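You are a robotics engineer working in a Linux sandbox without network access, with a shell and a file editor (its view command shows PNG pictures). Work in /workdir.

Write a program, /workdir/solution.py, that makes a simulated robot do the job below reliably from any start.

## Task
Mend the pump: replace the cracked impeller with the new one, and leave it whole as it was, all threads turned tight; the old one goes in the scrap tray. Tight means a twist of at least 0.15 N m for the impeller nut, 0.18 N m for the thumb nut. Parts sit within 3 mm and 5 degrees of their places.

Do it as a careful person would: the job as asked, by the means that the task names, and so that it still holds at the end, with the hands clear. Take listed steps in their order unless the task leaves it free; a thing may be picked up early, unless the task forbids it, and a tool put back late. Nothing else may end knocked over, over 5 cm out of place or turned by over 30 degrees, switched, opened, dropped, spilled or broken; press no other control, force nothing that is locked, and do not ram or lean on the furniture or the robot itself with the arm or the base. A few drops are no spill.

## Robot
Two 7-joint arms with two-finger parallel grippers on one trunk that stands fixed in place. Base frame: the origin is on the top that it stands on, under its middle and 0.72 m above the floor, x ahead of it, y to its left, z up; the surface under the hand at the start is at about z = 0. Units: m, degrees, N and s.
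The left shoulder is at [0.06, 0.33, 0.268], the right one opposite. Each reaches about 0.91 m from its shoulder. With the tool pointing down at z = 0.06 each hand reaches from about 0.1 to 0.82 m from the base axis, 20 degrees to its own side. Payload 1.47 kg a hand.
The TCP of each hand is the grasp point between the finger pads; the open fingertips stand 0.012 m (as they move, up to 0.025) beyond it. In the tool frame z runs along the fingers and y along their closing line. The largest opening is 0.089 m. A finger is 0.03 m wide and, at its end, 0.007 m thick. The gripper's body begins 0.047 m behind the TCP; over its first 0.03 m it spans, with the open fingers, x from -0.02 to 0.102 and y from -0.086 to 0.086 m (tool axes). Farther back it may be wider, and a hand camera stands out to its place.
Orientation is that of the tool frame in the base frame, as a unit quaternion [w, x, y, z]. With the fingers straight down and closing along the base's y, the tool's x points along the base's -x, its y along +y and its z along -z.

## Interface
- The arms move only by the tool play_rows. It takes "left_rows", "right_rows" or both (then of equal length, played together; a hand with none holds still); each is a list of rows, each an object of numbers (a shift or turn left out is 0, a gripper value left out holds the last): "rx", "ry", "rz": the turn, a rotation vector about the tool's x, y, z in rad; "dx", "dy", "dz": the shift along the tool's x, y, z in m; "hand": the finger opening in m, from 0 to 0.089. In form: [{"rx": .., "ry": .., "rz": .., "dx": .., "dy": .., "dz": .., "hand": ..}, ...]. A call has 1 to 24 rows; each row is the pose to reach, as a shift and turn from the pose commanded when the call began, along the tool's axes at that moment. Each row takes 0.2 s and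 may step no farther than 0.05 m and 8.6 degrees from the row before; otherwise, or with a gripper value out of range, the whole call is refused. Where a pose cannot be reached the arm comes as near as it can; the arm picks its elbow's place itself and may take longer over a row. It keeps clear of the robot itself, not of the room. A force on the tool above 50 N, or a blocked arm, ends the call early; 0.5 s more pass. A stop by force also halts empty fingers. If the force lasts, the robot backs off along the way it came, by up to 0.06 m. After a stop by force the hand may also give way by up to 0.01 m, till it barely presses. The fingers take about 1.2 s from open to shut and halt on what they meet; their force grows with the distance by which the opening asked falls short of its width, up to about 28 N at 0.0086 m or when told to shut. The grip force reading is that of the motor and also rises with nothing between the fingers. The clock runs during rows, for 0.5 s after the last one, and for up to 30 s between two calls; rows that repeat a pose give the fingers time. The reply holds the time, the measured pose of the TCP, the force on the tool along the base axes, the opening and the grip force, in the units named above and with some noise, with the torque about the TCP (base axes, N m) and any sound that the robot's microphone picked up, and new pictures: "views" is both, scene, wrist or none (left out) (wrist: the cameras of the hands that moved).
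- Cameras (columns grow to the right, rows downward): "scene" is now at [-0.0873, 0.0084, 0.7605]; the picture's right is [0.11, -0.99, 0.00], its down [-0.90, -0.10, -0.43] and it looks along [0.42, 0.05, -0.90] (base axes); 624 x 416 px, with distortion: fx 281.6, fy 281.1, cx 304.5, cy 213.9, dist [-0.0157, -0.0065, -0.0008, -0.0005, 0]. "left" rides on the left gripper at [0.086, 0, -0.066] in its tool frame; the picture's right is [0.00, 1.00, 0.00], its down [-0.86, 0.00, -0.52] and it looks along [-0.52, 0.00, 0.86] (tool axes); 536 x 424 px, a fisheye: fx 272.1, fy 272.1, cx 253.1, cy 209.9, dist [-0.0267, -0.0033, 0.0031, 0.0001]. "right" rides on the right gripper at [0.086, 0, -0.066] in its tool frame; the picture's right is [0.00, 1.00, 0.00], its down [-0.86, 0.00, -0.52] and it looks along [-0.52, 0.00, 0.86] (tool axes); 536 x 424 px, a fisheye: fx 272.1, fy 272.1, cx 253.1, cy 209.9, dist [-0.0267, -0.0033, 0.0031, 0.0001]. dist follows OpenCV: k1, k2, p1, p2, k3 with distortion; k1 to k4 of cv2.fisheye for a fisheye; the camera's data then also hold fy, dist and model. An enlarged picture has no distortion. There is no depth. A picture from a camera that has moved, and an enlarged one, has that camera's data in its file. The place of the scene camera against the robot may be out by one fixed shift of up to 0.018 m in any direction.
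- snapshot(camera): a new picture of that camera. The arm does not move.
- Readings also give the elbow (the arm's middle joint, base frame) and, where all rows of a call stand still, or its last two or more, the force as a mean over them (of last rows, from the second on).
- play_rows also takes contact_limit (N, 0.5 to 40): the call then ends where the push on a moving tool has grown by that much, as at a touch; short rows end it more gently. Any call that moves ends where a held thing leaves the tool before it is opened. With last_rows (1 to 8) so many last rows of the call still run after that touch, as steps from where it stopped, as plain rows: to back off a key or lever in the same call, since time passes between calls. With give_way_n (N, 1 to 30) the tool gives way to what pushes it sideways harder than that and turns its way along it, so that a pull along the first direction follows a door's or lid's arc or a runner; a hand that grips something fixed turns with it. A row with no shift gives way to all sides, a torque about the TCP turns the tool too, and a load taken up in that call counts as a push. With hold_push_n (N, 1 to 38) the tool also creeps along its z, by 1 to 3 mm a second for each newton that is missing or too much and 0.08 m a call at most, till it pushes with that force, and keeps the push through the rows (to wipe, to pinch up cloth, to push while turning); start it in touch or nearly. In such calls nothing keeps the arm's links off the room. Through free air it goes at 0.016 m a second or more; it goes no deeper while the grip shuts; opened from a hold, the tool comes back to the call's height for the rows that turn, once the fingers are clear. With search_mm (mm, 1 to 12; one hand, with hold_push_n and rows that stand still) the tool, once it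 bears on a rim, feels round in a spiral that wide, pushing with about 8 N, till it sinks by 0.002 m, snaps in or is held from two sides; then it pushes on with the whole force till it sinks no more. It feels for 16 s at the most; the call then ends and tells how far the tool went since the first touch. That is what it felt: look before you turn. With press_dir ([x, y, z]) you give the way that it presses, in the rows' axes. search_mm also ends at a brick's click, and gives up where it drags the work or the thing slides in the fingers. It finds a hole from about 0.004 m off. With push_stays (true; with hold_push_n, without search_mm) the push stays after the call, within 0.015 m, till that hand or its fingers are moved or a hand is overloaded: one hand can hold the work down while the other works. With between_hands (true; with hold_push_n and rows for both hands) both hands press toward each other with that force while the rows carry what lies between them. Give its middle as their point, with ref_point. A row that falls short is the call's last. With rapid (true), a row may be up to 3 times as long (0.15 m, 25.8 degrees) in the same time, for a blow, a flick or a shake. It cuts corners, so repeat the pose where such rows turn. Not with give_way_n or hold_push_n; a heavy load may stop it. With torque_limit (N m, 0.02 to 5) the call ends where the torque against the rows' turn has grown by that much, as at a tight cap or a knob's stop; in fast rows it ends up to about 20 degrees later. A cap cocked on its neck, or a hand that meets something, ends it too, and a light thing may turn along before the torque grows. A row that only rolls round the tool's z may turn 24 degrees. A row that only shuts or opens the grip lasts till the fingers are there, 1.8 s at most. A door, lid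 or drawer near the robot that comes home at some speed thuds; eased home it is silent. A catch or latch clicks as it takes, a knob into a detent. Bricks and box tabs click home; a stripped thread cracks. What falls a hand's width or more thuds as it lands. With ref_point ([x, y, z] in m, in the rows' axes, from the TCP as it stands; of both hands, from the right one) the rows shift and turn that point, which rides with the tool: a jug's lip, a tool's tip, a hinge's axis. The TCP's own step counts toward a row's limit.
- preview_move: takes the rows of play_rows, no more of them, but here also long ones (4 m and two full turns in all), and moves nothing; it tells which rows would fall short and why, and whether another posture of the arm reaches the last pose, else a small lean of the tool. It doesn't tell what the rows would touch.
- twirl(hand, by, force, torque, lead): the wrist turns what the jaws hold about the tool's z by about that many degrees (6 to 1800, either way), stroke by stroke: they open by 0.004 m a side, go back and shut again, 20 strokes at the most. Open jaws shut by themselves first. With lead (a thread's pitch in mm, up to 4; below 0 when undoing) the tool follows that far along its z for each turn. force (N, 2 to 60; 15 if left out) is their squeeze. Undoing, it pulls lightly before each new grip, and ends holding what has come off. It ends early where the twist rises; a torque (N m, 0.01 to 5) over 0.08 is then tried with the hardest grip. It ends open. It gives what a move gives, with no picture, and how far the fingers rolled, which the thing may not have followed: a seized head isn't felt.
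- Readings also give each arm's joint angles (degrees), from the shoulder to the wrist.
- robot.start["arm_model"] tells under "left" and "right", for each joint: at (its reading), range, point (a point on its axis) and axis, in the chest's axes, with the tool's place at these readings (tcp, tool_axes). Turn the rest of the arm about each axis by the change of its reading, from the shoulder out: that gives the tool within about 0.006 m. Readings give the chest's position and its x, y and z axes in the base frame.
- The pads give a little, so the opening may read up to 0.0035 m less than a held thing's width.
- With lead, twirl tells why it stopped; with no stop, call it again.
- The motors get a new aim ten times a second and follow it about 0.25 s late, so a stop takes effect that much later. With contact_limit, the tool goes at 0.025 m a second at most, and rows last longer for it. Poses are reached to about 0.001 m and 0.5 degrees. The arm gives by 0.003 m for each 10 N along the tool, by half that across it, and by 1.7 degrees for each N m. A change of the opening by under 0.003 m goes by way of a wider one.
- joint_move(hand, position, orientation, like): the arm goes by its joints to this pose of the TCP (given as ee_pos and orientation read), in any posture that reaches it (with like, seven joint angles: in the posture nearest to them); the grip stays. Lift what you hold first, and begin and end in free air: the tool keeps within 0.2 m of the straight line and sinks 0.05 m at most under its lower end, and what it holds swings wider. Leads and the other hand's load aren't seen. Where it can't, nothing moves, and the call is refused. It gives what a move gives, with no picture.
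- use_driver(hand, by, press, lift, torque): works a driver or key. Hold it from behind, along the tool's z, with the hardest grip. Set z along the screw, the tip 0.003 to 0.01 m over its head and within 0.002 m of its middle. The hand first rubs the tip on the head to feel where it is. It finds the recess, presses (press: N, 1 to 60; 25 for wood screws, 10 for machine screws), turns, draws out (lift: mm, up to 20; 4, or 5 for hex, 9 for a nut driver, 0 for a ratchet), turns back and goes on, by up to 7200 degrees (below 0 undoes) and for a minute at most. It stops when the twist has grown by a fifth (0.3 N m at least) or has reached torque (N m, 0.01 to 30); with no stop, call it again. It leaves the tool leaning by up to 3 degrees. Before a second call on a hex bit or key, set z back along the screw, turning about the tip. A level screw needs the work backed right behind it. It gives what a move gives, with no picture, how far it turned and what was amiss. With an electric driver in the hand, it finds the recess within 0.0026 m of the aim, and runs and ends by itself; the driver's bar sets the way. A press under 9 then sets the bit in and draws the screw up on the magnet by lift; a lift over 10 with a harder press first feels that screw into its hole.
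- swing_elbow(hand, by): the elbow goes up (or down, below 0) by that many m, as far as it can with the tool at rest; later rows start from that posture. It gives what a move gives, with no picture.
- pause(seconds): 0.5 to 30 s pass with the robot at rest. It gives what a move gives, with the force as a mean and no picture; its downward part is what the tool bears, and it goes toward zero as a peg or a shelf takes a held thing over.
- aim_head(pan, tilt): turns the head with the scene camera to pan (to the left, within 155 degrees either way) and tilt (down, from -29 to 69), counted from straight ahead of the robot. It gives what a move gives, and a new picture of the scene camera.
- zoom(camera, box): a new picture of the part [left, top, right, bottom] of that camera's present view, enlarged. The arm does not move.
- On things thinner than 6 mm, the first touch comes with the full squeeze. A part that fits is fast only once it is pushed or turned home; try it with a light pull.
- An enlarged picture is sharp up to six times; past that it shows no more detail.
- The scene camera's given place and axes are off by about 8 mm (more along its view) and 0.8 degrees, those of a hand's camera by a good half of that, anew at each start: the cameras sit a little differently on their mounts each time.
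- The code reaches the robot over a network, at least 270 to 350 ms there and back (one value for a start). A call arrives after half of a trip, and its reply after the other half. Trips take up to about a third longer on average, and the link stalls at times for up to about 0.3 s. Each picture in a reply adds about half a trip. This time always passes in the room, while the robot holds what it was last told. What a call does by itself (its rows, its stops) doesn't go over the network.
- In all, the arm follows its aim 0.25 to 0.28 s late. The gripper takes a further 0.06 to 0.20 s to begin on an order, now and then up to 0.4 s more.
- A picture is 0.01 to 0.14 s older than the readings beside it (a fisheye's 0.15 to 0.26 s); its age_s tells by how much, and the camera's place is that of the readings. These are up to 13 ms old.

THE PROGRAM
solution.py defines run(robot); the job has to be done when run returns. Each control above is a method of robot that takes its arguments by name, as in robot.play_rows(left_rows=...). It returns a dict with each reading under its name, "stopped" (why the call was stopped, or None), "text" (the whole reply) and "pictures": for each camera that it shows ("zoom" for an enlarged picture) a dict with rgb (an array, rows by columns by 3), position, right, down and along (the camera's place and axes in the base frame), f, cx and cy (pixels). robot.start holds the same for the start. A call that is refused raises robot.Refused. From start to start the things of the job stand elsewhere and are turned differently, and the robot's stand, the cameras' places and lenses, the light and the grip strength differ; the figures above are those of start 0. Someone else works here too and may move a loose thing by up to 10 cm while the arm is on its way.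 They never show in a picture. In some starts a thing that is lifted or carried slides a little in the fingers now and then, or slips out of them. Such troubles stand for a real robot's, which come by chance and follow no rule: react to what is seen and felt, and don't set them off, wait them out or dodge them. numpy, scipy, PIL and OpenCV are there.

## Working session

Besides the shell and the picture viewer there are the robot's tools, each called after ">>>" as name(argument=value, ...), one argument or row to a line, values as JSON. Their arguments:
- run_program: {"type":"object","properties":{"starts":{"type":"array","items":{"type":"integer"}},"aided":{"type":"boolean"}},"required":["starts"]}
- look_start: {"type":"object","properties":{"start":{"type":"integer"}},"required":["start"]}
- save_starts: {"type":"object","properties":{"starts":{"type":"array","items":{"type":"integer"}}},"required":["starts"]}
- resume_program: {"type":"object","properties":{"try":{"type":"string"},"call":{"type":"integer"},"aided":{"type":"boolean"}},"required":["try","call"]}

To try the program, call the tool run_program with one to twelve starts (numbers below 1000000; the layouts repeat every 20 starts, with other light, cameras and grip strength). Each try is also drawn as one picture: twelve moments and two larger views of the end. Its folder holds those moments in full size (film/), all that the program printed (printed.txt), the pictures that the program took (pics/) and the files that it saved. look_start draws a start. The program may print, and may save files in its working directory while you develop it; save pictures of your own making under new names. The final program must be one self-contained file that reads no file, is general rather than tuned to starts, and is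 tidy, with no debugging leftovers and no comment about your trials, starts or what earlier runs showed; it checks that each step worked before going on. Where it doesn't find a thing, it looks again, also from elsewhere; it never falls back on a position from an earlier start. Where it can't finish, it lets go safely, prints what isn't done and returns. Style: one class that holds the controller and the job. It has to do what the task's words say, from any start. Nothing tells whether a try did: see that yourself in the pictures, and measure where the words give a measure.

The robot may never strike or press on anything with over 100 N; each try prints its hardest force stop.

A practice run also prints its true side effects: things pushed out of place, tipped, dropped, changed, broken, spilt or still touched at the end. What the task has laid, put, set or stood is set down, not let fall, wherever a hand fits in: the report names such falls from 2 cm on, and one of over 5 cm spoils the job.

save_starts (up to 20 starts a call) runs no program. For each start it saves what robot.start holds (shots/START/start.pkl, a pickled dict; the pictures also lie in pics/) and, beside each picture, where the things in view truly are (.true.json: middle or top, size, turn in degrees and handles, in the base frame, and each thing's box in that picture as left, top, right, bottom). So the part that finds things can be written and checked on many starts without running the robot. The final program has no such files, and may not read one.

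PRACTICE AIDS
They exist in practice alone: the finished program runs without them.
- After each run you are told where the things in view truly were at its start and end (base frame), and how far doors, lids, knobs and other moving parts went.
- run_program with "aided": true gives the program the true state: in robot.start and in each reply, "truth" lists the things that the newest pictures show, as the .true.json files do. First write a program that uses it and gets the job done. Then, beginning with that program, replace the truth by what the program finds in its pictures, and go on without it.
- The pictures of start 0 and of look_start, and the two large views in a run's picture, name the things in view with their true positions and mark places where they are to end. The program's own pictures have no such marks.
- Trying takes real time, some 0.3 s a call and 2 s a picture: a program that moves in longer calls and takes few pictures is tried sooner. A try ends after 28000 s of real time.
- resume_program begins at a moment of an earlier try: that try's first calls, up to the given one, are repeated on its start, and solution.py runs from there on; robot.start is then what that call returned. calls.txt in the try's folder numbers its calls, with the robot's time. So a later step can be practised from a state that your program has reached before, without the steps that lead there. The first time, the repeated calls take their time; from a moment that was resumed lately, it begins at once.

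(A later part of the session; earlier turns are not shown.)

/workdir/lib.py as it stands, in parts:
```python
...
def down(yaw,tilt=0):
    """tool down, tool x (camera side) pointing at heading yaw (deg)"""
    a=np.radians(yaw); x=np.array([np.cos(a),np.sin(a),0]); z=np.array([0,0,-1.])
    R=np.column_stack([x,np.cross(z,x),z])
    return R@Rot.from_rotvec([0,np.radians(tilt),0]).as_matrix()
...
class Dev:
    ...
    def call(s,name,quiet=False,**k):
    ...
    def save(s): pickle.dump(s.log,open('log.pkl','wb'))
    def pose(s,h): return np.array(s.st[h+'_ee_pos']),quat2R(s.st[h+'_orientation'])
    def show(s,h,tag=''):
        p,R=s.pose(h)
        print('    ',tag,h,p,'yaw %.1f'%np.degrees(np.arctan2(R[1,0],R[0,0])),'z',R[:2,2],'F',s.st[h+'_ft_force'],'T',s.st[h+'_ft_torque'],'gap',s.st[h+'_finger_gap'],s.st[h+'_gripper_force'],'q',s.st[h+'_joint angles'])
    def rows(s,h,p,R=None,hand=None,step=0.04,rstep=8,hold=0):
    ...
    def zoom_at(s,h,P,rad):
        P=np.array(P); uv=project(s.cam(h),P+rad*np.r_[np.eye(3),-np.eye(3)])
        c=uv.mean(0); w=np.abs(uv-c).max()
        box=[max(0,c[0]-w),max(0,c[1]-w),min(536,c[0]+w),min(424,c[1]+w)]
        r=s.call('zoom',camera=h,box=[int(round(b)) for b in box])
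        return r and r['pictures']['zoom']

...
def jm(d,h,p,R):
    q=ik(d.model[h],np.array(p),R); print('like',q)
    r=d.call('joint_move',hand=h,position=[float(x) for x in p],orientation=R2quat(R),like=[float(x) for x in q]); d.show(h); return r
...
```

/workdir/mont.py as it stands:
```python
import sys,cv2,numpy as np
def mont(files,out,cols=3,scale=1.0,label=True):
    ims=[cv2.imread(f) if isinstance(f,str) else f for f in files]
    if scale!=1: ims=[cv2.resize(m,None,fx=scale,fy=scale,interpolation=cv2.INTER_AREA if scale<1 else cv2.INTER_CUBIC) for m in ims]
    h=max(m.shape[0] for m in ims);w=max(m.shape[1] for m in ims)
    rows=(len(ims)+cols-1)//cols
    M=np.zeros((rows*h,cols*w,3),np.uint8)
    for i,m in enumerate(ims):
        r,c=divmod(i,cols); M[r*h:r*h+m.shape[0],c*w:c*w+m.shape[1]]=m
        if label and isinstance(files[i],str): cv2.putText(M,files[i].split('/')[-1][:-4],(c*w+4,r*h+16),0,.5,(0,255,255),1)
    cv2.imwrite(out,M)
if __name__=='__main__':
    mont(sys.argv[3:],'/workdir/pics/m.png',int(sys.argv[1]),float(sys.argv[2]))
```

```bash
cd /workdir; R=$(ls -d runs/* | tail -1); cat $R/printed.txt;  python3 mont.py 4 .8 $R/pics/*zoom.png $(ls $R/pics/*scene.png | tail -1)
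```

```text
[{'name': 'new impeller', 'centre': [0.245, -0.116, 0.015], 'size': [0.067, 0.072, 0.03], 'yaw': -5.0, 'tilt': 0, 'foot_top_z': [0.0, 0.03]}, {'name': 'impeller guard', 'centre': [0.276, 0.148, 0.117], 'size': [0.155, 0.09, 0.087], 'yaw': -135.0, 'tilt': 0, 'foot_top_z': [0.073, 0.16]}, {'name': 'impeller nut', 'centre': [0.276, 0.148, 0.12], 'size': [0.025, 0.025, 0.021], 'yaw': -135.0, 'tilt': 0, 'foot_top_z': [0.11, 0.131]}]
like [-60.0075 -18.8255  -0.      89.8769   0.0044 108.9404  -0.0017]
[1] t=3.7 joint_move {'hand': 'left', 'position': [0.225, 0.61578, 0.5], 'orientation': [0.0, 0.8660254037844387, 0.5, 0.0], 'like': [-60.007459477889284, -18.825531116399425, -4.911136732849836e-20, 89.87686450964881, 0.004439221463214406, 108.94036671802724, -0.0017435673972646013]} stopped= None []
      left [0.2249 0.6154 0.5   ] yaw 60.0 z [0.0007 0.0027] F [0.4, -0.2, 0.4] T [0.0, -0.01, -0.01] gap 0.089 0.1 q [-59.7, -19.0, -0.2, 90.1, -0.1, 108.8, 0.1]
like [ 68.4673  -1.3641   0.     114.8447   0.0001  66.5183  -1.5426]
[2] t=7.4 joint_move {'hand': 'right', 'position': [0.23125227278524751, 0.1039522727852475, 0.25], 'orientation': [0.0, 0.8191520442889919, 0.573576436351046, 0.0], 'like': [68.46731450033171, -1.364064199220915, 3.277258567662125e-20, 114.84472391972949, 0.00010846293884896127, 66.51827903968974, -1.5425959826010187]} stopped= None []
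      right [0.2308 0.1041 0.2501] yaw 70.0 z [-0.0005 -0.0028] F [0.4, -0.1, -0.1] T [0.03, -0.01, 0.01] gap 0.0888 0.1 q [51.8, -1.4, 16.5, 114.8, 0.4, 66.6, -1.8]
[3] t=9.2 play_rows {} stopped= None ["right joints allow a turn about the tool's z of: [170.0, -170.0]"]
      right [0.2321 0.104  0.1994] yaw 70.0 z [-0.0034  0.0049] F [0.6, 0.0, -0.6] T [-0.02, -0.01, -0.01] gap 0.0452 0.0 q [51.6, 1.1, 16.8, 120.6, -0.1, 58.1, -1.7]
[4] t=10.8 play_rows {} stopped= None ["right joints allow a turn about the tool's z of: [170.0, -170.0]"]
      right [0.2309 0.1025 0.1678] yaw 70.0 z [ 0.0051 -0.0038] F [-0.1, 0.5, -0.2] T [0.0, -0.02, 0.04] gap 0.0452 0.1 q [51.7, 3.3, 17.1, 123.6, -1.7, 53.3, -0.2]
[5] t=11.9 play_rows {'views': 'both'} stopped= None ["right joints allow a turn about the tool's z of: [170.0, -170.0]"]
      right [0.2314 0.1044 0.1671] yaw 70.0 z [-0.0056  0.001 ] F [-0.2, 1.2, -0.6] T [0.0, 0.01, -0.02] gap 0.0452 0.0 q [51.5, 3.7, 17.1, 123.4, -1.0, 53.1, -0.9]
[6] t=11.9 zoom {'camera': 'right', 'box': [160, 195, 346, 381]} stopped= None ['2.32 times; it has an f, cx and cy of its own']
[7] t=14.9 play_rows {} stopped= None ["right joints allow a turn about the tool's z of: [170.0, -170.0]"]
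      right [0.2315 0.1042 0.1671] yaw 70.0 z [-0.0023  0.0033] F [0.1, 0.0, 1.2] T [-0.02, -0.01, 0.04] gap 0.0276 21.7 q [51.5, 3.6, 17.1, 123.4, -1.0, 53.1, -0.9]
[8] t=14.9 zoom {'camera': 'right', 'box': [160, 195, 345, 381]} stopped= None ['2.34 times; it has an f, cx and cy of its own']
[9] t=52.4 twirl {'hand': 'right', 'by': -360, 'lead': -1.5, 'force': 25} stopped= None ['fingers rolled: -360.0', 'strokes: 4']
      right [0.2312 0.1037 0.1681] yaw 69.9 z [-0.0034  0.0049] F [0.3, 0.0, 0.7] T [0.0, -0.01, 0.03] gap 0.0417 0.1 q [44.2, 3.5, 24.4, 123.6, -1.3, 53.0, -0.5]
real 68.97606945037842
[10] t=52.4 zoom {'camera': 'right', 'box': [161, 193, 345, 378]} stopped= None ['2.37 times; it has an f, cx and cy of its own']
[([0.32, 0.193, 0.149], -135.0, [0.14, 0.159]), ([0.231, 0.104, 0.151], -135.0, [0.141, 0.16])]
[11] t=90.3 twirl {'hand': 'right', 'by': -360, 'lead': -1.5, 'force': 25} stopped= None ['fingers rolled: -360.0', 'strokes: 4']
      right [0.2314 0.104  0.1692] yaw 70.0 z [-0.0048  0.0138] F [0.0, 0.4, -0.5] T [0.01, 0.01, 0.04] gap 0.0417 0.1 q [39.8, 3.3, 28.8, 123.8, -1.4, 52.7, -0.6]
real 64.10404205322266
[12] t=90.3 zoom {'camera': 'right', 'box': [161, 193, 344, 376]} stopped= None ['2.39 times; it has an f, cx and cy of its own']
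[([0.32, 0.193, 0.149], -135.0, [0.14, 0.159]), ([0.231, 0.104, 0.152], -134.0, [0.142, 0.161])]
[13] t=128.2 twirl {'hand': 'right', 'by': -360, 'lead': -1.5, 'force': 25} stopped= None ['fingers rolled: -360.0', 'strokes: 4']
      right [0.2313 0.1038 0.1703] yaw 70.0 z [-0.0097  0.0103] F [-0.5, -0.3, -1.0] T [0.0, 0.0, 0.0] gap 0.0417 0.1 q [37.3, 3.4, 31.2, 123.5, -1.3, 53.3, -0.7]
real 47.66461992263794
[14] t=128.2 zoom {'camera': 'right', 'box': [162, 191, 344, 373]} stopped= None ['2.42 times; it has an f, cx and cy of its own']
[([0.32, 0.193, 0.149], -135.0, [0.14, 0.159]), ([0.231, 0.104, 0.153], -133.0, [0.144, 0.163])]
[15] t=165.9 twirl {'hand': 'right', 'by': -360, 'lead': -1.5, 'force': 25} stopped= None ['fingers rolled: -360.0', 'strokes: 4']
      right [0.2315 0.1041 0.1712] yaw 70.5 z [-0.0113  0.0091] F [-0.2, -0.2, -0.7] T [0.0, 0.0, 0.03] gap 0.0415 0.0 q [36.0, 3.5, 32.5, 123.3, -1.4, 53.4, -1.2]
real 41.2019145488739
[16] t=165.9 zoom {'camera': 'right', 'box': [163, 191, 344, 372]} stopped= None ['2.44 times; it has an f, cx and cy of its own']
[([0.32, 0.193, 0.149], -135.0, [0.14, 0.159]), ([0.231, 0.104, 0.155], -130.0, [0.145, 0.164])]
[17] t=204.2 twirl {'hand': 'right', 'by': -360, 'lead': -1.5, 'force': 25} stopped= None ['fingers rolled: -360.0', 'strokes: 4']
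      right [0.2316 0.1045 0.1727] yaw 70.6 z [-0.0183  0.0189] F [0.1, -1.0, -0.9] T [0.02, 0.01, 0.03] gap 0.0415 0.0 q [35.2, 3.2, 33.1, 123.5, -0.5, 53.2, -2.1]
real 42.1146764755249
[18] t=204.2 zoom {'camera': 'right', 'box': [164, 190, 343, 369]} stopped= None ['2.49 times; it has an f, cx and cy of its own']
[([0.32, 0.193, 0.149], -135.0, [0.14, 0.159]), ([0.231, 0.104, 0.156], -127.0, [0.146, 0.165])]
[19] t=243.5 twirl {'hand': 'right', 'by': -360, 'lead': -1.5, 'force': 25} stopped= None ['fingers rolled: -360.0', 'strokes: 4']
      right [0.2305 0.1037 0.1731] yaw 71.1 z [-0.0151  0.0212] F [0.7, -0.7, 0.6] T [-0.02, 0.0, 0.02] gap 0.0415 0.0 q [34.7, 2.8, 33.7, 123.8, -0.4, 53.1, -2.6]
real 43.01293206214905
[20] t=243.5 zoom {'camera': 'right', 'box': [165, 188, 345, 367]} stopped= None ['2.48 times; it has an f, cx and cy of its own']
[([0.32, 0.193, 0.149], -135.0, [0.14, 0.159]), ([0.231, 0.104, 0.157], -124.0, [0.148, 0.167])]
[21] t=285.1 twirl {'hand': 'right', 'by': -360, 'lead': -1.5, 'force': 25} stopped= it turns too hard, or the strokes slip, at about 0.52 N m ['fingers rolled: -177.0', 'strokes: 5', 'stopped: it turns too hard, or the strokes slip, at about 0.52 N m']
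      right [0.2309 0.1032 0.1733] yaw 42.5 z [-0.0025  0.0119] F [0.3, 0.0, 0.0] T [-0.01, 0.0, -0.01] gap 0.0415 0.0 q [35.6, 2.9, 33.0, 123.7, -1.5, 53.3, 27.1]
real 44.5186288356781
[22] t=285.1 zoom {'camera': 'right', 'box': [172, 195, 334, 358]} stopped= None ['2.83 times; it has an f, cx and cy of its own']
[([0.32, 0.193, 0.149], -135.0, [0.14, 0.159]), ([0.231, 0.104, 0.157], 24.0, [0.148, 0.167])]
[23] t=338.8 twirl {'hand': 'right', 'by': -360, 'lead': -1.5, 'force': 25} stopped= it has come off its thread and is still held ['fingers rolled: -356.0', 'strokes: 6', 'stopped: it has come off its thread and is still held']
      right [0.2311 0.1035 0.1795] yaw 38.3 z [-0.0103  0.0113] F [0.2, 0.2, -0.1] T [0.01, 0.01, -0.02] gap 0.028 27.6 q [35.4, 2.5, 33.0, 122.9, -0.7, 54.5, 30.6]
real 58.624794721603394
[24] t=338.8 zoom {'camera': 'right', 'box': [177, 191, 330, 344]} stopped= None ['3.08 times; it has an f, cx and cy of its own']
[([0.32, 0.193, 0.149], -135.0, [0.14, 0.159]), ([0.231, 0.104, 0.163], -172.0, [0.153, 0.172])]
```

View /workdir/pics/m.png

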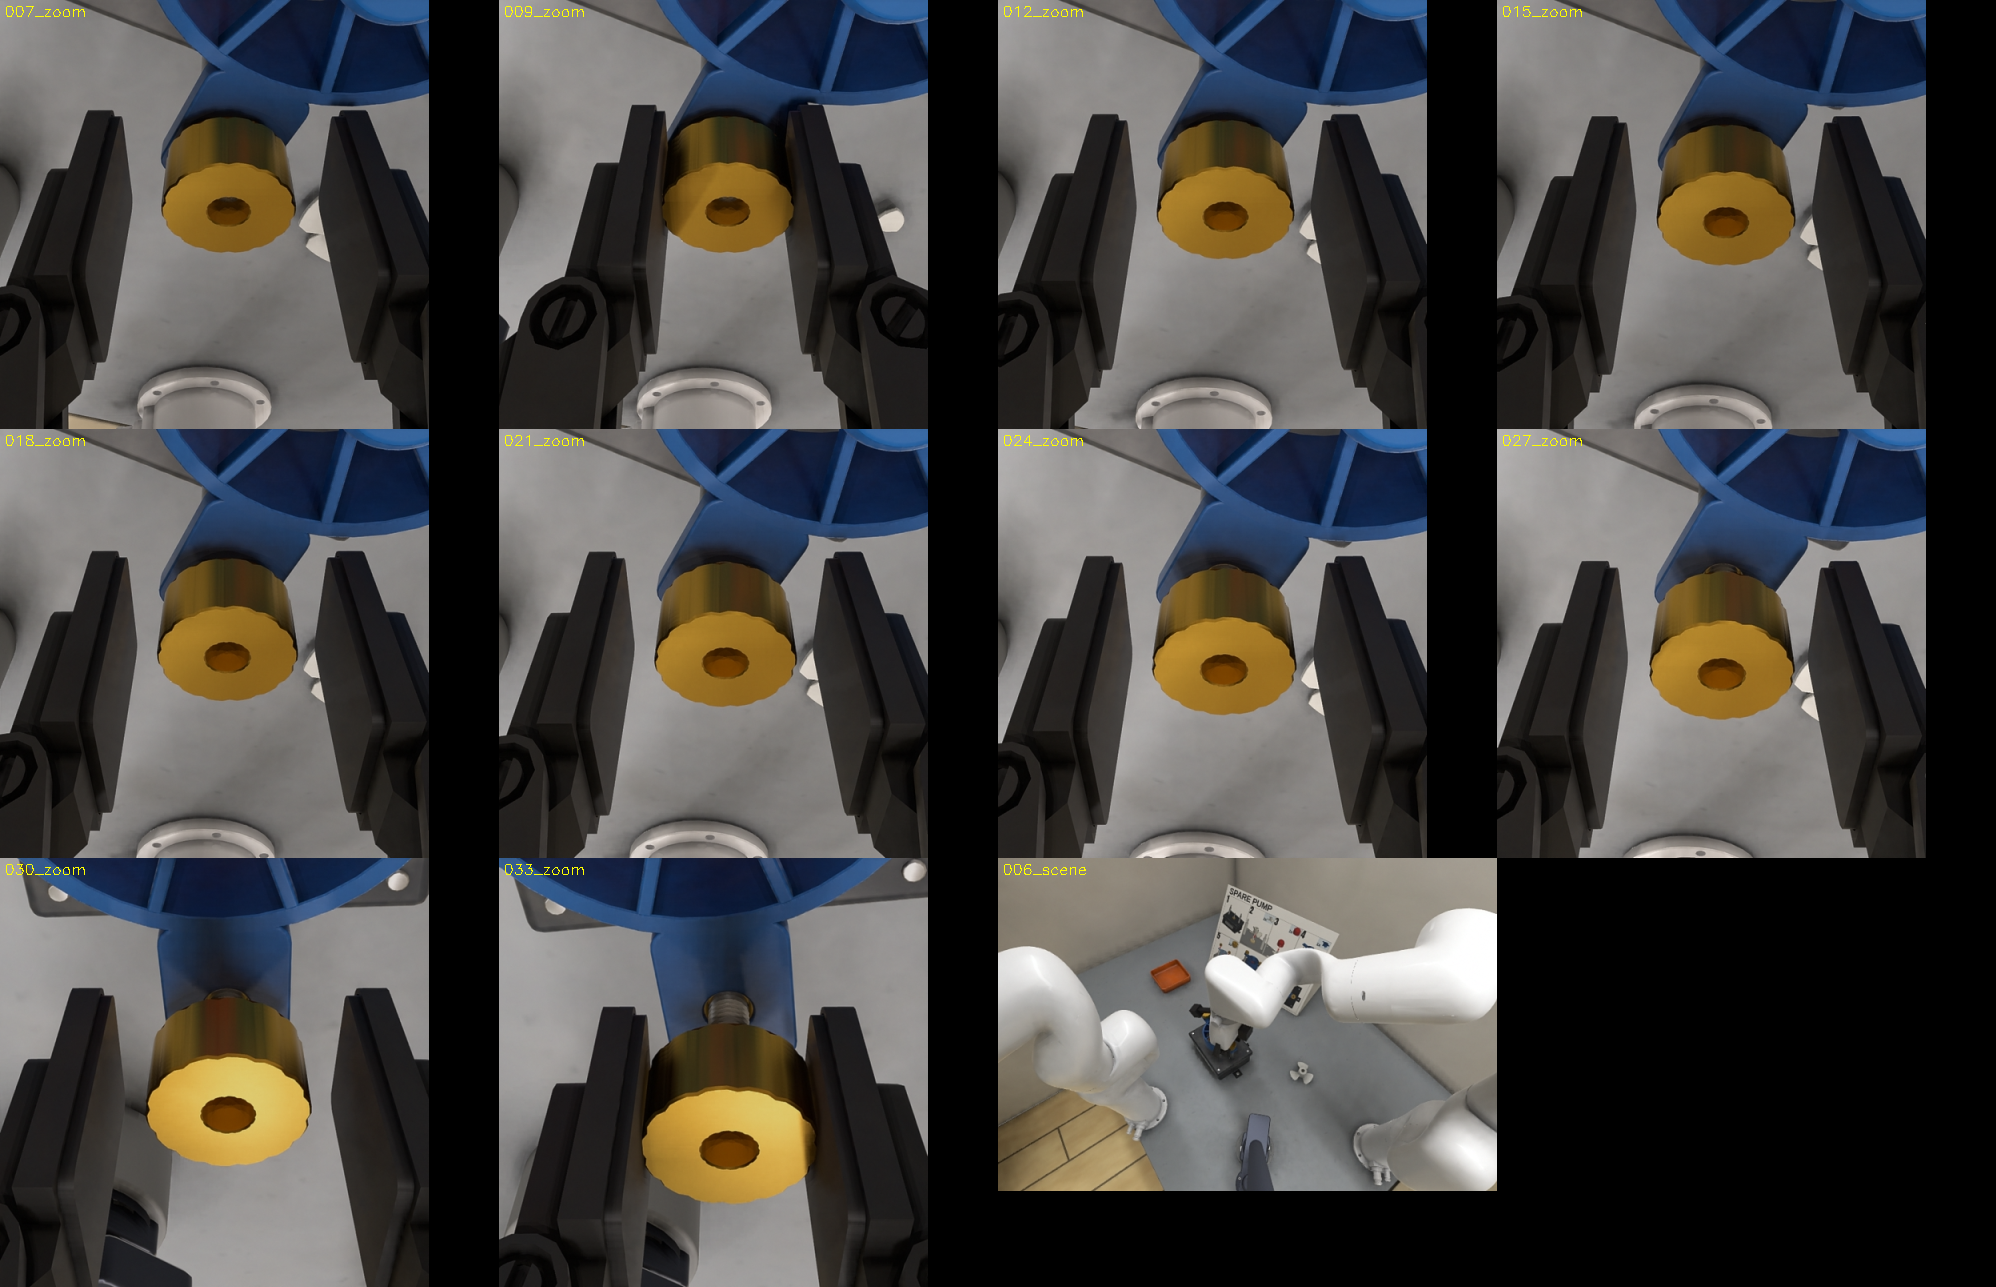

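```bash
cd /workdir; cat > solution.py <<'E'
import sys,time; sys.path.insert(0,'/workdir')
from lib import *
def run(robot):
    d=Dev(robot); d.model=robot.start['arm_model']; h='right'
    print('T0',time.time())
    jm(d,'left',[.06+.33*.5,.33+.33*.866,.5],down(60))
    p=np.array([.231,.104,.25]); R=down(70)
    jm(d,h,p,R)
    def go(rows,**k):
        nonlocal p,R
        t=time.time(); t0=d.st['time_s']
        r=d.call('play_rows',quiet=True,right_rows=rows,**k)
        if r is None: return
        l=rows[-1]; p=p+R@[l.get(a,0) for a in('dx','dy','dz')]; R=R@Rot.from_rotvec([l.get(a,0) for a in('rx','ry','rz')]).as_matrix()
        a,B=d.pose(h)
        print(len(rows),{k:round(v,4) for k,v in l.items()},k,'err mm',((a-p)*1e3).round(1),'deg',np.degrees(Rot.from_matrix(B@R.T).as_rotvec()).round(2),'gap',d.st['right_finger_gap'],'dt %.1f real %.1f'%(d.st['time_s']-t0,time.time()-t),r['stopped'] or '')
    for i in range(3): go([{'dx':0}]); print(d.st['right_orientation'])
    for v in [.0003,.0003,.0003,-.0003,-.0003,.001,-.001,.003,-.003,.02,-.02]: go([{'dx':v}])
    for v in [.0003,.0003,-.001,.02,-.02]: go([{'dy':v}])
    for v in [.0003,-.001,.02,-.02]: go([{'dz':v}])
    roll=lambda a,n:[{'rz':float(np.radians(a)*i/n)} for i in range(1,n+1)]
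    go(roll(-160,7))
    for i in range(8): go(roll(40,2))
    go(roll(-320,14)); go([{'dx':0}])
    go(roll(320,14)); go([{'dx':0}])
    go(roll(-320,7),rapid=True); go([{'dx':0}])
    go([{'hand':.036}]);go([{'hand':.02}]);go([{'hand':.036}])
    t=time.time(); r=d.call('preview_move',right_rows=roll(-400,18)); print(r,time.time()-t)
    t=time.time(); d.call('snapshot',camera='right'); print(time.time()-t)
    t=time.time(); d.zoom_at(h,[.231,.104,.15],.03); print(time.time()-t)
    t=time.time(); r=d.call('pause',seconds=5); print(time.time()-t); print(r['text'])
    print('T1',time.time())
E
```

```text
(no output)
```

>>> run_program(
  starts=[3,23,43],
  aided=true,
)

```text
start 3: the program ran to its end; ended at 67 s after 47 calls; force stops 0; side effects: none; picture: runs/006_start3/film.png
truly, at the start (base frame, m): new impeller middle [0.245, -0.116, 0.015], turned -5.0 degrees; impeller guard middle [0.276, 0.148, 0.117], turned -135.0 degrees; impeller nut middle [0.276, 0.148, 0.12], turned -135.0 degrees; thumb nut middle [0.32, 0.193, 0.149], turned -135.0 degrees; thumb nut middle [0.231, 0.104, 0.149], turned -135.0 degrees; cracked impeller middle [0.274, 0.147, 0.095], turned -135.0 degrees; pump scrap top [0.555, 0.407, 0.004], turned -135.0 degrees; leaflet middle [0.64, 0.053, 0.133], turned -118.0 degrees; scrap tray middle [0.555, 0.407, 0.015], turned -135.0 degrees
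truly, at the end (base frame, m): new impeller middle [0.245, -0.116, 0.015], turned -5.0 degrees; impeller guard middle [0.276, 0.148, 0.117], turned -135.0 degrees; impeller nut middle [0.276, 0.148, 0.12], turned -135.0 degrees; thumb nut middle [0.32, 0.193, 0.149], turned -135.0 degrees; thumb nut middle [0.231, 0.104, 0.149], turned -135.0 degrees; cracked impeller middle [0.274, 0.147, 0.095], turned -135.0 degrees; pump scrap top [0.555, 0.407, 0.004], turned -135.0 degrees; leaflet middle [0.64, 0.053, 0.133], turned -118.0 degrees
arm reaches the last pose)', 'right hand would fall short': 'row 18 (row 18: joint 1, 7 at its end (1 is at the shoulder); short by 0.002 m and 23.0 degrees; another posture of the arm reaches the last pose)', 'truth': [{'name': 'new impeller', 'centre': [0.245, -0.116, 0.015], 'size': [0.067, 0.072, 0.03], 'yaw': -5.0, 'tilt': 0, 'foot_top_z': [0.0, 0.03]}, {'name': 'impeller guard', 'centre': [0.276, 0.148, 0.117], 'size': [0.155, 0.09, 0.087], 'yaw': -135.0, 'tilt': 0, 'foot_top_z': [0.073, 0.16]}, {'name': 'impeller nut', 'centre': [0.276, 0.148, 0.12], 'size': [0.025, 0.025, 0.021], 'yaw': -135.0, 'tilt': 0, 'foot_top_z': [0.11, 0.131]}, {'name': 'thumb nut', 'centre': [0.32, 0.193, 0.149], 'size': [0.028, 0.028, 0.019], 'yaw': -135.0, 'tilt': 0, 'foot_top_z': [0.14, 0.159]}, {'name': 'thumb nut', 'centre': [0.231, 0.104, 0.149], 'size': [0.028, 0.028, 0.019], 'yaw': -135.0, 'tilt': 0, 'foot_top_z': [0.14, 0.159]}, {'name': 'cracked impeller', 'centre': [0.274, 0.147, 0.095], 'size': [0.067, 0.072, 0.03], 'yaw': -135.0, 'tilt': 0, 'foot_top_z': [0.08, 0.11]}, {'name': 'pump scrap', 'top': [0.555, 0.407, 0.004], 'size': [0.109, 0.114], 'yaw': -135.0}, {'name': 'leaflet', 'centre': [0.64, 0.053, 0.133], 'size': [0.42, 0.193, 0.265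], 'yaw': -118.0, 'tilt': 0, 'foot_top_z': [0.0, 0.265]}], 'pictures': {}} 1.2733855247497559
[44] t=59.8 snapshot {'camera': 'right'} stopped= None ['taken']
2.625798225402832
[45] t=59.8 zoom {'camera': 'right', 'box': [209, 147, 295, 233]} stopped= None ['6.06 times; it has an f, cx and cy of its own']
2.044466257095337
[46] t=67.0 pause {'seconds': 5} stopped= None []
4.121381044387817
time_s: 67.0
left_ee_pos: [0.2252, 0.6157, 0.4998]
left_orientation: [0.003, 0.866, 0.501, 0.001]
left_ft_force: [-0.4, 0.1, -0.2]
left_mean force: [-0.12, -0.02, 0.04]
left_ft_torque: [0.03, -0.02, 0.01]
left_finger_gap: 0.089
left_gripper_force: 0.1
left_joint angles: [-59.3, -18.8, -0.6, 89.9, 0.1, 108.9, 0.2]
left_elbow: [0.0381, 0.2907, 0.5648]
right_ee_pos: [0.2306, 0.1043, 0.2519]
right_orientation: [0.0, 0.708, -0.706, -0.001]
right_ft_force: [0.6, 0.1, -0.4]
right_mean force: [-0.07, -0.07, -0.09]
right_ft_torque: [0.02, 0.0, 0.04]
right_finger_gap: 0.0365
right_gripper_force: 0.1
right_joint angles: [38.9, -1.7, 29.3, 114.7, 1.1, 66.7, 157.6]
right_elbow: [0.0758, -0.2859, 0.5615]
chest position: [-0.0001, -0.0, 0.2681]
chest axes: [[1.0, 0.0, 0.0], [0.0, 1.0, 0.0], [0.0, 0.0, 1.0]]
head pan, tilt: [9.5, 59.0]
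T1 1797953978.8248978

start 23: the program ran to its end; ended at 69 s after 47 calls; force stops 0; side effects: none; picture: runs/006_start23/film.png
truly, at the start (base frame, m): new impeller middle [0.245, -0.116, 0.015], turned -5.0 degrees; impeller guard middle [0.276, 0.148, 0.117], turned -135.0 degrees; impeller nut middle [0.276, 0.148, 0.12], turned -135.0 degrees; thumb nut middle [0.32, 0.193, 0.149], turned -135.0 degrees; thumb nut middle [0.231, 0.104, 0.149], turned -135.0 degrees; cracked impeller middle [0.274, 0.147, 0.095], turned -135.0 degrees; pump scrap top [0.555, 0.407, 0.004], turned -135.0 degrees; scrap tray middle [0.555, 0.407, 0.015], turned -135.0 degrees; leaflet middle [0.64, 0.053, 0.133], turned -118.0 degrees
truly, at the end (base frame, m): new impeller middle [0.245, -0.116, 0.015], turned -5.0 degrees; impeller guard middle [0.276, 0.148, 0.117], turned -135.0 degrees; impeller nut middle [0.276, 0.148, 0.12], turned -135.0 degrees; thumb nut middle [0.32, 0.193, 0.149], turned -135.0 degrees; thumb nut middle [0.231, 0.104, 0.149], turned -135.0 degrees; cracked impeller middle [0.274, 0.147, 0.095], turned -135.0 degrees; pump scrap top [0.555, 0.407, 0.004], turned -135.0 degrees; leaflet middle [0.64, 0.053, 0.133], turned -118.0 degrees
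rm reaches the last pose)', 'right hand would fall short': 'row 18 (row 18: joint 1, 7 at its end (1 is at the shoulder); short by 0.002 m and 23.0 degrees; another posture of the arm reaches the last pose)', 'truth': [{'name': 'new impeller', 'centre': [0.245, -0.116, 0.015], 'size': [0.067, 0.072, 0.03], 'yaw': -5.0, 'tilt': 0, 'foot_top_z': [0.0, 0.03]}, {'name': 'impeller guard', 'centre': [0.276, 0.148, 0.117], 'size': [0.155, 0.09, 0.087], 'yaw': -135.0, 'tilt': 0, 'foot_top_z': [0.073, 0.16]}, {'name': 'impeller nut', 'centre': [0.276, 0.148, 0.12], 'size': [0.025, 0.025, 0.021], 'yaw': -135.0, 'tilt': 0, 'foot_top_z': [0.11, 0.131]}, {'name': 'thumb nut', 'centre': [0.32, 0.193, 0.149], 'size': [0.028, 0.028, 0.019], 'yaw': -135.0, 'tilt': 0, 'foot_top_z': [0.14, 0.159]}, {'name': 'thumb nut', 'centre': [0.231, 0.104, 0.149], 'size': [0.028, 0.028, 0.019], 'yaw': -135.0, 'tilt': 0, 'foot_top_z': [0.14, 0.159]}, {'name': 'cracked impeller', 'centre': [0.274, 0.147, 0.095], 'size': [0.067, 0.072, 0.03], 'yaw': -135.0, 'tilt': 0, 'foot_top_z': [0.08, 0.11]}, {'name': 'pump scrap', 'top': [0.555, 0.407, 0.004], 'size': [0.109, 0.114], 'yaw': -135.0}, {'name': 'leaflet', 'centre': [0.64, 0.053, 0.133], 'size': [0.42, 0.193, 0.265], 'yaw': -118.0, 'tilt': 0, 'foot_top_z': [0.0, 0.265]}], 'pictures': {}} 1.4647817611694336
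[44] t=61.2 snapshot {'camera': 'right'} stopped= None ['taken']
2.575636625289917
[45] t=61.2 zoom {'camera': 'right', 'box': [209, 148, 296, 234]} stopped= None ['5.99 times; it has an f, cx and cy of its own']
2.0716941356658936
[46] t=68.5 pause {'seconds': 5} stopped= None []
4.325326442718506
time_s: 68.5
left_ee_pos: [0.2247, 0.6158, 0.5001]
left_orientation: [0.0, 0.866, 0.499, 0.0]
left_ft_force: [-0.6, 0.0, 0.7]
left_mean force: [-0.05, 0.09, -0.01]
left_ft_torque: [-0.01, 0.0, -0.02]
left_finger_gap: 0.0889
left_gripper_force: 0.0
left_joint angles: [-60.7, -18.8, 0.4, 89.8, 0.2, 109.0, -0.3]
left_elbow: [0.037, 0.2921, 0.5662]
right_ee_pos: [0.2301, 0.1045, 0.251]
right_orientation: [-0.001, 0.708, -0.706, 0.002]
right_ft_force: [-0.4, 0.3, -0.2]
right_mean force: [0.02, -0.22, -0.08]
right_ft_torque: [-0.03, -0.02, 0.01]
right_finger_gap: 0.0356
right_gripper_force: 0.0
right_joint angles: [37.6, -1.6, 30.8, 114.6, 0.6, 66.8, 158.0]
right_elbow: [0.073, -0.2885, 0.5637]
chest position: [-0.0001, 0.0002, 0.2681]
chest axes: [[1.0, 0.0, 0.0], [0.0, 1.0, 0.0], [0.0, 0.0, 1.0]]
head pan, tilt: [8.6, 59.6]
T1 1797953983.3884034

start 43: the program ran to its end; ended at 66 s after 47 calls; force stops 0; side effects: none; picture: runs/006_start43/film.png
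truly, at the start (base frame, m): new impeller middle [0.245, -0.116, 0.015], turned -5.0 degrees; impeller guard middle [0.276, 0.148, 0.117], turned -135.0 degrees; impeller nut middle [0.276, 0.148, 0.12], turned -135.0 degrees; thumb nut middle [0.32, 0.193, 0.149], turned -135.0 degrees; thumb nut middle [0.231, 0.104, 0.149], turned -135.0 degrees; cracked impeller middle [0.274, 0.147, 0.095], turned -135.0 degrees; pump scrap top [0.555, 0.407, 0.004], turned -135.0 degrees; leaflet middle [0.64, 0.053, 0.133], turned -118.0 degrees; scrap tray middle [0.555, 0.407, 0.015], turned -135.0 degrees
truly, at the end (base frame, m): new impeller middle [0.245, -0.116, 0.015], turned -5.0 degrees; impeller guard middle [0.276, 0.148, 0.117], turned -135.0 degrees; impeller nut middle [0.276, 0.148, 0.12], turned -135.0 degrees; thumb nut middle [0.32, 0.193, 0.149], turned -135.0 degrees; thumb nut middle [0.231, 0.104, 0.149], turned -135.0 degrees; cracked impeller middle [0.274, 0.147, 0.095], turned -135.0 degrees; pump scrap top [0.555, 0.407, 0.004], turned -135.0 degrees; leaflet middle [0.64, 0.053, 0.133], turned -118.0 degrees
ure of the arm reaches the last pose)', 'right hand would fall short': 'row 18 (row 18: joint 1, 7 at its end (1 is at the shoulder); short by 0.002 m and 23.0 degrees; another posture of the arm reaches the last pose)', 'truth': [{'name': 'new impeller', 'centre': [0.245, -0.116, 0.015], 'size': [0.067, 0.072, 0.03], 'yaw': -5.0, 'tilt': 0, 'foot_top_z': [0.0, 0.03]}, {'name': 'impeller guard', 'centre': [0.276, 0.148, 0.117], 'size': [0.155, 0.09, 0.087], 'yaw': -135.0, 'tilt': 0, 'foot_top_z': [0.073, 0.16]}, {'name': 'impeller nut', 'centre': [0.276, 0.148, 0.12], 'size': [0.025, 0.025, 0.021], 'yaw': -135.0, 'tilt': 0, 'foot_top_z':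 [0.11, 0.131]}, {'name': 'thumb nut', 'centre': [0.32, 0.193, 0.149], 'size': [0.028, 0.028, 0.019], 'yaw': -135.0, 'tilt': 0, 'foot_top_z': [0.14, 0.159]}, {'name': 'thumb nut', 'centre': [0.231, 0.104, 0.149], 'size': [0.028, 0.028, 0.019], 'yaw': -135.0, 'tilt': 0, 'foot_top_z': [0.14, 0.159]}, {'name': 'cracked impeller', 'centre': [0.274, 0.147, 0.095], 'size': [0.067, 0.072, 0.03], 'yaw': -135.0, 'tilt': 0, 'foot_top_z': [0.08, 0.11]}, {'name': 'pump scrap', 'top': [0.555, 0.407, 0.004], 'size': [0.109, 0.114], 'yaw': -135.0}, {'name': 'leaflet', 'centre': [0.64, 0.053, 0.133], 'size': [0.42, 0.193, 0.265], 'yaw': -118.0, 'tilt': 0, 'foot_top_z': [0.0, 0.265]}], 'pictures': {}} 2.1797170639038086
[44] t=59.1 snapshot {'camera': 'right'} stopped= None ['taken']
2.707493305206299
[45] t=59.1 zoom {'camera': 'right', 'box': [208, 148, 295, 234]} stopped= None ['5.99 times; it has an f, cx and cy of its own']
1.9404501914978027
[46] t=66.1 pause {'seconds': 5} stopped= None []
4.709740161895752
time_s: 66.1
left_ee_pos: [0.225, 0.6158, 0.5001]
left_orientation: [0.0, 0.866, 0.5, -0.001]
left_ft_force: [0.2, 1.0, 0.4]
left_mean force: [0.05, 0.0, -0.16]
left_ft_torque: [0.01, 0.0, -0.01]
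left_finger_gap: 0.0887
left_gripper_force: 0.0
left_joint angles: [-59.4, -18.7, -0.3, 89.7, -0.3, 109.1, 0.2]
left_elbow: [0.036, 0.2906, 0.5643]
right_ee_pos: [0.2302, 0.1044, 0.2513]
right_orientation: [-0.001, -0.707, 0.707, 0.001]
right_ft_force: [-0.7, 0.6, 0.3]
right_mean force: [0.02, 0.08, -0.04]
right_ft_torque: [-0.02, 0.0, 0.0]
right_finger_gap: 0.0354
right_gripper_force: 0.1
right_joint angles: [38.3, -1.6, 30.0, 114.6, 1.0, 66.8, 157.8]
right_elbow: [0.072, -0.2875, 0.5607]
chest position: [-0.0, -0.0, 0.2681]
chest axes: [[1.0, 0.0, 0.0], [0.0, 1.0, 0.0], [0.0, 0.0, 1.0]]
head pan, tilt: [5.5, 59.5]
T1 1797953981.7199514
```

```bash
cd /workdir; R=$(ls -d runs/* | tail -3 | head -1); cut -c1-400 $R/printed.txt | tail -n +8; grep '^T[01]' $(ls -d runs/*/printed.txt | tail -3)
```

```text
1 {'dx': 0} {} err mm [ 0.1 -0.1 -0.2] deg [-0.13  0.19  0.3 ] gap 0.0889 dt 1.1 real 1.6 
[0.0, 0.818, 0.576, -0.002]
1 {'dx': 0} {} err mm [ 0.1 -0.1 -0.2] deg [-0.13  0.19  0.3 ] gap 0.0889 dt 1.1 real 0.8 
[0.0, 0.818, 0.576, -0.002]
1 {'dx': 0} {} err mm [ 0.1 -0.1 -0.2] deg [-0.13  0.19  0.3 ] gap 0.0889 dt 1.1 real 0.8 
[0.0, 0.818, 0.576, -0.002]
1 {'dx': 0.0003} {} err mm [-0.  -0.4 -0.2] deg [-0.13  0.19  0.3 ] gap 0.0889 dt 1.1 real 0.8 
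1 {'dx': 0.0003} {} err mm [-0.1  0.3 -0.3] deg [-0.13  0.19  0.3 ] gap 0.0889 dt 1.1 real 0.9 
1 {'dx': 0.0003} {} err mm [-0.2 -0.  -0.3] deg [-0.13  0.19  0.3 ] gap 0.0889 dt 1.1 real 1.2 
1 {'dx': -0.0003} {} err mm [-0.1  0.2 -0.3] deg [-0.13  0.19  0.3 ] gap 0.0889 dt 1.0 real 0.8 
1 {'dx': -0.0003} {} err mm [-0.   0.5 -0.3] deg [-0.13  0.19  0.3 ] gap 0.0889 dt 1.1 real 0.8 
1 {'dx': 0.001} {} err mm [-0.4  0.5 -0.4] deg [-0.13  0.19  0.3 ] gap 0.0889 dt 1.1 real 0.7 
1 {'dx': -0.001} {} err mm [-0.   0.5  0.7] deg [-0.13  0.19  0.3 ] gap 0.0889 dt 1.1 real 0.7 
1 {'dx': 0.003} {} err mm [-0.3 -0.2  0.5] deg [-0.13  0.19  0.3 ] gap 0.0889 dt 1.0 real 1.3 
1 {'dx': -0.003} {} err mm [-0.   0.4  0.4] deg [-0.13  0.19  0.3 ] gap 0.0889 dt 1.2 real 0.9 
1 {'dx': 0.02} {} err mm [-0.2  0.9  0.6] deg [-0.13  0.19  0.3 ] gap 0.0889 dt 1.0 real 0.8 
1 {'dx': -0.02} {} err mm [ 0.7  1.2 -0.1] deg [ 0.03  0.16 -0.2 ] gap 0.0889 dt 1.2 real 0.9 
1 {'dy': 0.0003} {} err mm [0.4 1.4 0. ] deg [ 0.03  0.16 -0.2 ] gap 0.0889 dt 1.1 real 0.7 
1 {'dy': 0.0003} {} err mm [0.1 1.5 0. ] deg [ 0.03  0.16 -0.2 ] gap 0.0889 dt 1.0 real 1.3 
1 {'dy': -0.001} {} err mm [ 0.1  1.  -0.1] deg [ 0.03  0.16 -0.2 ] gap 0.0889 dt 1.1 real 0.8 
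1 {'dy': 0.02} {} err mm [0.2 0.5 0.2] deg [ 0.09  0.07 -0.11] gap 0.0889 dt 1.1 real 0.8 
1 {'dy': -0.02} {} err mm [-0.5 -0.4 -0.5] deg [ 0.09  0.07 -0.36] gap 0.0889 dt 1.1 real 0.8 
1 {'dz': 0.0003} {} err mm [-0.8 -0.2 -0.1] deg [ 0.09  0.07 -0.2 ] gap 0.0889 dt 1.1 real 0.8 
1 {'dz': -0.001} {} err mm [-0.9 -0.   0.1] deg [ 0.09  0.07 -0.2 ] gap 0.0889 dt 1.1 real 1.2 
1 {'dz': 0.02} {} err mm [-0.3 -0.2  0.9] deg [ 0.09  0.07 -0.2 ] gap 0.0889 dt 1.0 real 0.8 
1 {'dz': -0.02} {} err mm [-0.4 -0.8  0.5] deg [ 0.09  0.07 -0.2 ] gap 0.0889 dt 1.2 real 0.9 
7 {'rz': -2.7925} {} err mm [ 0.5 -0.3  0. ] deg [0.1  0.05 0.05] gap 0.0889 dt 2.3 real 1.8 
2 {'rz': 0.6981} {} err mm [-0.  -0.4 -0.2] deg [-0.01  0.11 -0.13] gap 0.0889 dt 1.3 real 1.4 
2 {'rz': 0.6981} {} err mm [ 0.2 -0.1  0.2] deg [ 0.    0.   -0.38] gap 0.0889 dt 1.3 real 0.9 
2 {'rz': 0.6981} {} err mm [ 0.1 -0.   0. ] deg [ 0.    0.   -0.05] gap 0.0889 dt 1.2 real 0.9 
2 {'rz': 0.6981} {} err mm [-0.  -0.1 -0.1] deg [-0.07  0.09 -0.11] gap 0.0889 dt 1.3 real 1.0 
2 {'rz': 0.6981} {} err mm [ 0.2 -0.  -1.3] deg [ 0.    0.   -0.34] gap 0.0889 dt 1.3 real 1.5 
2 {'rz': 0.6981} {} err mm [-0.3  0.2 -0.4] deg [ 0.    0.   -0.44] gap 0.0889 dt 1.3 real 1.1 
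2 {'rz': 0.6981} {} err mm [ 0.2  0.3 -0.3] deg [ 0.1  -0.05 -0.41] gap 0.0889 dt 1.2 real 1.0 
2 {'rz': 0.6981} {} err mm [-0.5  0.4 -0.6] deg [ 0.   -0.16 -0.32] gap 0.0889 dt 1.3 real 0.9 
14 {'rz': -5.5851} {} err mm [ 0.5  0.5 -0.1] deg [0.16 0.2  0.31] gap 0.0889 dt 3.6 real 3.4 
1 {'dx': 0} {} err mm [ 0.3  0.4 -0.1] deg [0.16 0.2  0.05] gap 0.0889 dt 1.1 real 0.9 
14 {'rz': 5.5851} {} err mm [-0.4 -0.  -0.6] deg [-0.16 -0.16 -0.16] gap 0.0889 dt 3.7 real 2.9 
1 {'dx': 0} {} err mm [-0.5  0.2 -0.5] deg [-0.08 -0.24  0.16] gap 0.0889 dt 1.1 real 1.3 
REFUSED play_rows row 1 steps farther than a row can; nothing moved
1 {'dx': 0} {} err mm [-0.5  0.2 -0.5] deg [-0.08 -0.24  0.16] gap 0.0889 dt 1.4 real 0.8 
1 {'hand': 0.036} {} err mm [-0.6  0.2 -0.6] deg [-0.08 -0.24  0.16] gap 0.0355 dt 1.9 real 1.6 
1 {'hand': 0.02} {} err mm [-0.6  0.2 -0.6] deg [-0.08 -0.24  0.16] gap 0.0196 dt 1.5 real 1.1 
1 {'hand': 0.036} {} err mm [-0.5  0.1  0.4] deg [-0.08 -0.24  0.16] gap 0.0356 dt 1.6 real 1.8 
[43] t=61.2 preview_move {} stopped= None ['right hand would fall short: row 18 (row 18: joint 1, 7 at its end (1 is at the shoulder); short by 0.002 m and 23.0 degrees; another posture of the arm reaches the last pose)']
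{'stopped': None, 'text': 'right hand would fall short: row 18 (row 18: joint 1, 7 at its end (1 is at the shoulder); short by 0.002 m and 23.0 degrees; another posture of the arm reaches the last pose)', 'right hand would fall short': 'row 18 (row 18: joint 1, 7 at its end (1 is at the shoulder); short by 0.002 m and 23.0 degrees; another posture of the arm reaches the last pose)', 'truth': [{'na
[44] t=61.2 snapshot {'camera': 'right'} stopped= None ['taken']
2.575636625289917
[45] t=61.2 zoom {'camera': 'right', 'box': [209, 148, 296, 234]} stopped= None ['5.99 times; it has an f, cx and cy of its own']
2.0716941356658936
[46] t=68.5 pause {'seconds': 5} stopped= None []
4.325326442718506
time_s: 68.5
left_ee_pos: [0.2247, 0.6158, 0.5001]
left_orientation: [0.0, 0.866, 0.499, 0.0]
left_ft_force: [-0.6, 0.0, 0.7]
left_mean force: [-0.05, 0.09, -0.01]
left_ft_torque: [-0.01, 0.0, -0.02]
left_finger_gap: 0.0889
left_gripper_force: 0.0
left_joint angles: [-60.7, -18.8, 0.4, 89.8, 0.2, 109.0, -0.3]
left_elbow: [0.037, 0.2921, 0.5662]
right_ee_pos: [0.2301, 0.1045, 0.251]
right_orientation: [-0.001, 0.708, -0.706, 0.002]
right_ft_force: [-0.4, 0.3, -0.2]
right_mean force: [0.02, -0.22, -0.08]
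right_ft_torque: [-0.03, -0.02, 0.01]
right_finger_gap: 0.0356
right_gripper_force: 0.0
right_joint angles: [37.6, -1.6, 30.8, 114.6, 0.6, 66.8, 158.0]
right_elbow: [0.073, -0.2885, 0.5637]
chest position: [-0.0001, 0.0002, 0.2681]
chest axes: [[1.0, 0.0, 0.0], [0.0, 1.0, 0.0], [0.0, 0.0, 1.0]]
head pan, tilt: [8.6, 59.6]
T1 1797953983.3884034
runs/006_start23/printed.txt:T0 1797953921.558368
runs/006_start23/printed.txt:T1 1797953983.3884034
runs/006_start3/printed.txt:T0 1797953918.6241875
runs/006_start3/printed.txt:T1 1797953978.8248978
runs/006_start43/printed.txt:T0 1797953921.5596402
runs/006_start43/printed.txt:T1 1797953981.7199514
```

```bash
cd /workdir; cat >> lib.py <<'E'

import sys
def tolog():
    sys.stdout=open('log.txt','w',buffering=1)
class Arm:
    """tracks commanded pose, tool down"""
    def __init__(s,d,h): s.d=d; s.h=h; s.sync(True)
    def sync(s,ori=False):
        p,R=s.d.pose(s.h); s.p=p
        y=np.degrees(np.arctan2(R[1,0],R[0,0]))
        s.yaw=y if ori else s.yaw+(y-s.yaw+180)%360-180
        if ori:
            sh=.33 if s.h=='left' else -.33; head=np.degrees(np.arctan2(p[1]-sh,p[0]-.06)); s.yaw=head+(y-head+180)%360-180
    def jm(s,p,yaw):
        jm(s.d,s.h,p,down(yaw)); s.p=np.array(p,float); s.yaw=yaw
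    def path(s,*segs,**k):
        """segs: dict(p=,z=,dz=,yaw=,hand=,step=,rstep=,hold=)"""
        R0=down(s.yaw); p0=s.p.copy(); y0=s.yaw; p=p0.copy(); y=y0; rows=[]
        for g in segs:
            q=np.array(g.get('p',p),float)
            if 'z' in g: q[2]=g['z']
            q[2]+=g.get('dz',0); w=g.get('yaw',y)
            n=int(max(1,np.ceil(np.linalg.norm(q-p)/g.get('step',.04)-1e-9),np.ceil(abs(w-y)/g.get('rstep',8)-1e-9)))
            for i in list(range(1,n+1))+[n]*g.get('hold',0):
                v=R0.T@(p+(q-p)*i/n-p0); r=dict(dx=float(v[0]),dy=float(v[1]),dz=float(v[2]),rz=float(-np.radians(y+(w-y)*i/n-y0)))
                if 'hand' in g: r['hand']=g['hand']
                rows.append(r)
            p,y=q,w
        r=s.d.call('play_rows',**{s.h+'_rows':rows},**k)
        if r is None: return
        s.p,s.yaw=p,y
        if r['stopped'] or 'hold_push_n' in k:
            if y!=y0: s.sync(True)
            else: s.p=np.r_[p[:2],s.d.pose(s.h)[0][2]] if 'search_mm' not in k else s.d.pose(s.h)[0]
        s.d.show(s.h,'cmd %s %.0f mean %s'%(s.p,s.yaw,r.get(s.h+'_mean force')))
        return r
    def truth(s,name):
        print('      TRUTH',[(t['centre'],t['yaw'],t['tilt'],t['foot_top_z']) for t in s.d.st['truth'] if t['name']==name])
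E
sed -i 's/^        extra=\[l for l in r\[.text.\].split(.\\n.) if not l.startswith(known)\]/        extra=[l for l in r["text"].split("\\n") if not l.startswith(known) and "joints allow" not in l]/' lib.py; grep -n "extra=" lib.py
cat > solution.py <<'E'
import sys,time; sys.path.insert(0,'/workdir')
from lib import *
def unscrew(a,P,z,mid,w,name,sign=1,half=150,nmax=14):
    d=a.d
    a.jm([*P,.23],mid)
    a.path(dict(hand=w+.012),dict(yaw=mid-sign*half,rstep=23))
    a.path(dict(z=z,step=.02))
    d.zoom_at(a.h,[*P,z-.02],.04)
    for i in range(nmax):
        if i==0:
            a.path(dict(hand=0))
            for j in range(4): a.path(dict(yaw=a.yaw+3*sign,hold=1)); a.truth(name)
        r=a.path(dict(hand=0),dict(yaw=mid+sign*half,rstep=23,dz=.00125*2*half/360))
        if r is None:
            r=a.path(dict(hand=0),dict(yaw=mid+sign*half,rstep=23),dict(dz=.00125*2*half/360))
        r=a.path(dict(dz=.002,hold=3)); a.truth(name)
        if r[a.h+'_mean force'][2]>-1:
            r=a.path(dict(dz=.002,hold=3)); a.truth(name)
            if r[a.h+'_mean force'][2]>-1: break
            a.path(dict(dz=-.002))
        a.path(dict(dz=-.002),dict(hand=w+.012),dict(yaw=mid-sign*half,rstep=23))
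    else: return False
    a.path(dict(dz=.015,step=.005),dict(z=.23),dict(yaw=mid,rstep=23))
    d.zoom_at(a.h,[*P,.21],.03)
    d.zoom_at(a.h,[*P,z-.02],.02)
    return True
def put(a,P,yaw,z,w):
    a.jm([*P,a.p[2]],yaw)
    a.path(dict(z=z+.008)); a.path(dict(z=z-.005,step=.002),contact_limit=4)
    a.path(dict(hand=w),dict(z=z+.05)); a.d.zoom_at(a.h,[*P,z-.02],.05); a.path(dict(z=.25))
def run(robot):
    tolog()
    d=Dev(robot); d.model=robot.start['arm_model']
    c=np.array([0.2758,0.1485]); u=np.array([1,1])/2**.5
    A=c+u*.063; B=c-u*.063
    jm(d,'left',[.06+.33*.5,.33+.33*.866,.5],down(60))
    a=Arm(d,'right')
    try:
        if not unscrew(a,B,.167,70,.028,'thumb nut'): return
        put(a,[.36,-.2],20,.027,.05)
        if not unscrew(a,A,.167,65,.028,'thumb nut'): return
        put(a,[.36,-.28],10,.027,.05)
        a.jm([*c,.23],45); a.path(dict(z=.167,hand=.04,step=.02)); a.path(dict(hand=0)); d.zoom_at(a.h,[*c,.14],.07)
        a.path(dict(dz=.02,step=.003),contact_limit=8); a.path(dict(z=.28)); a.truth('impeller guard'); d.call('pause',seconds=1); print(d.st['right_mean force'])
        d.call('snapshot',camera='right')
        put(a,[.40,-.06],45,.094,.05); a.truth('impeller guard')
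        a.jm([*c,.23],45); d.zoom_at(a.h,[*c,.11],.08); d.zoom_at(a.h,[*c,.11],.04)
    finally: d.save()
E
```

```text
36:        extra=[l for l in r["text"].split("\n") if not l.startswith(known) and "joints allow" not in l]
```

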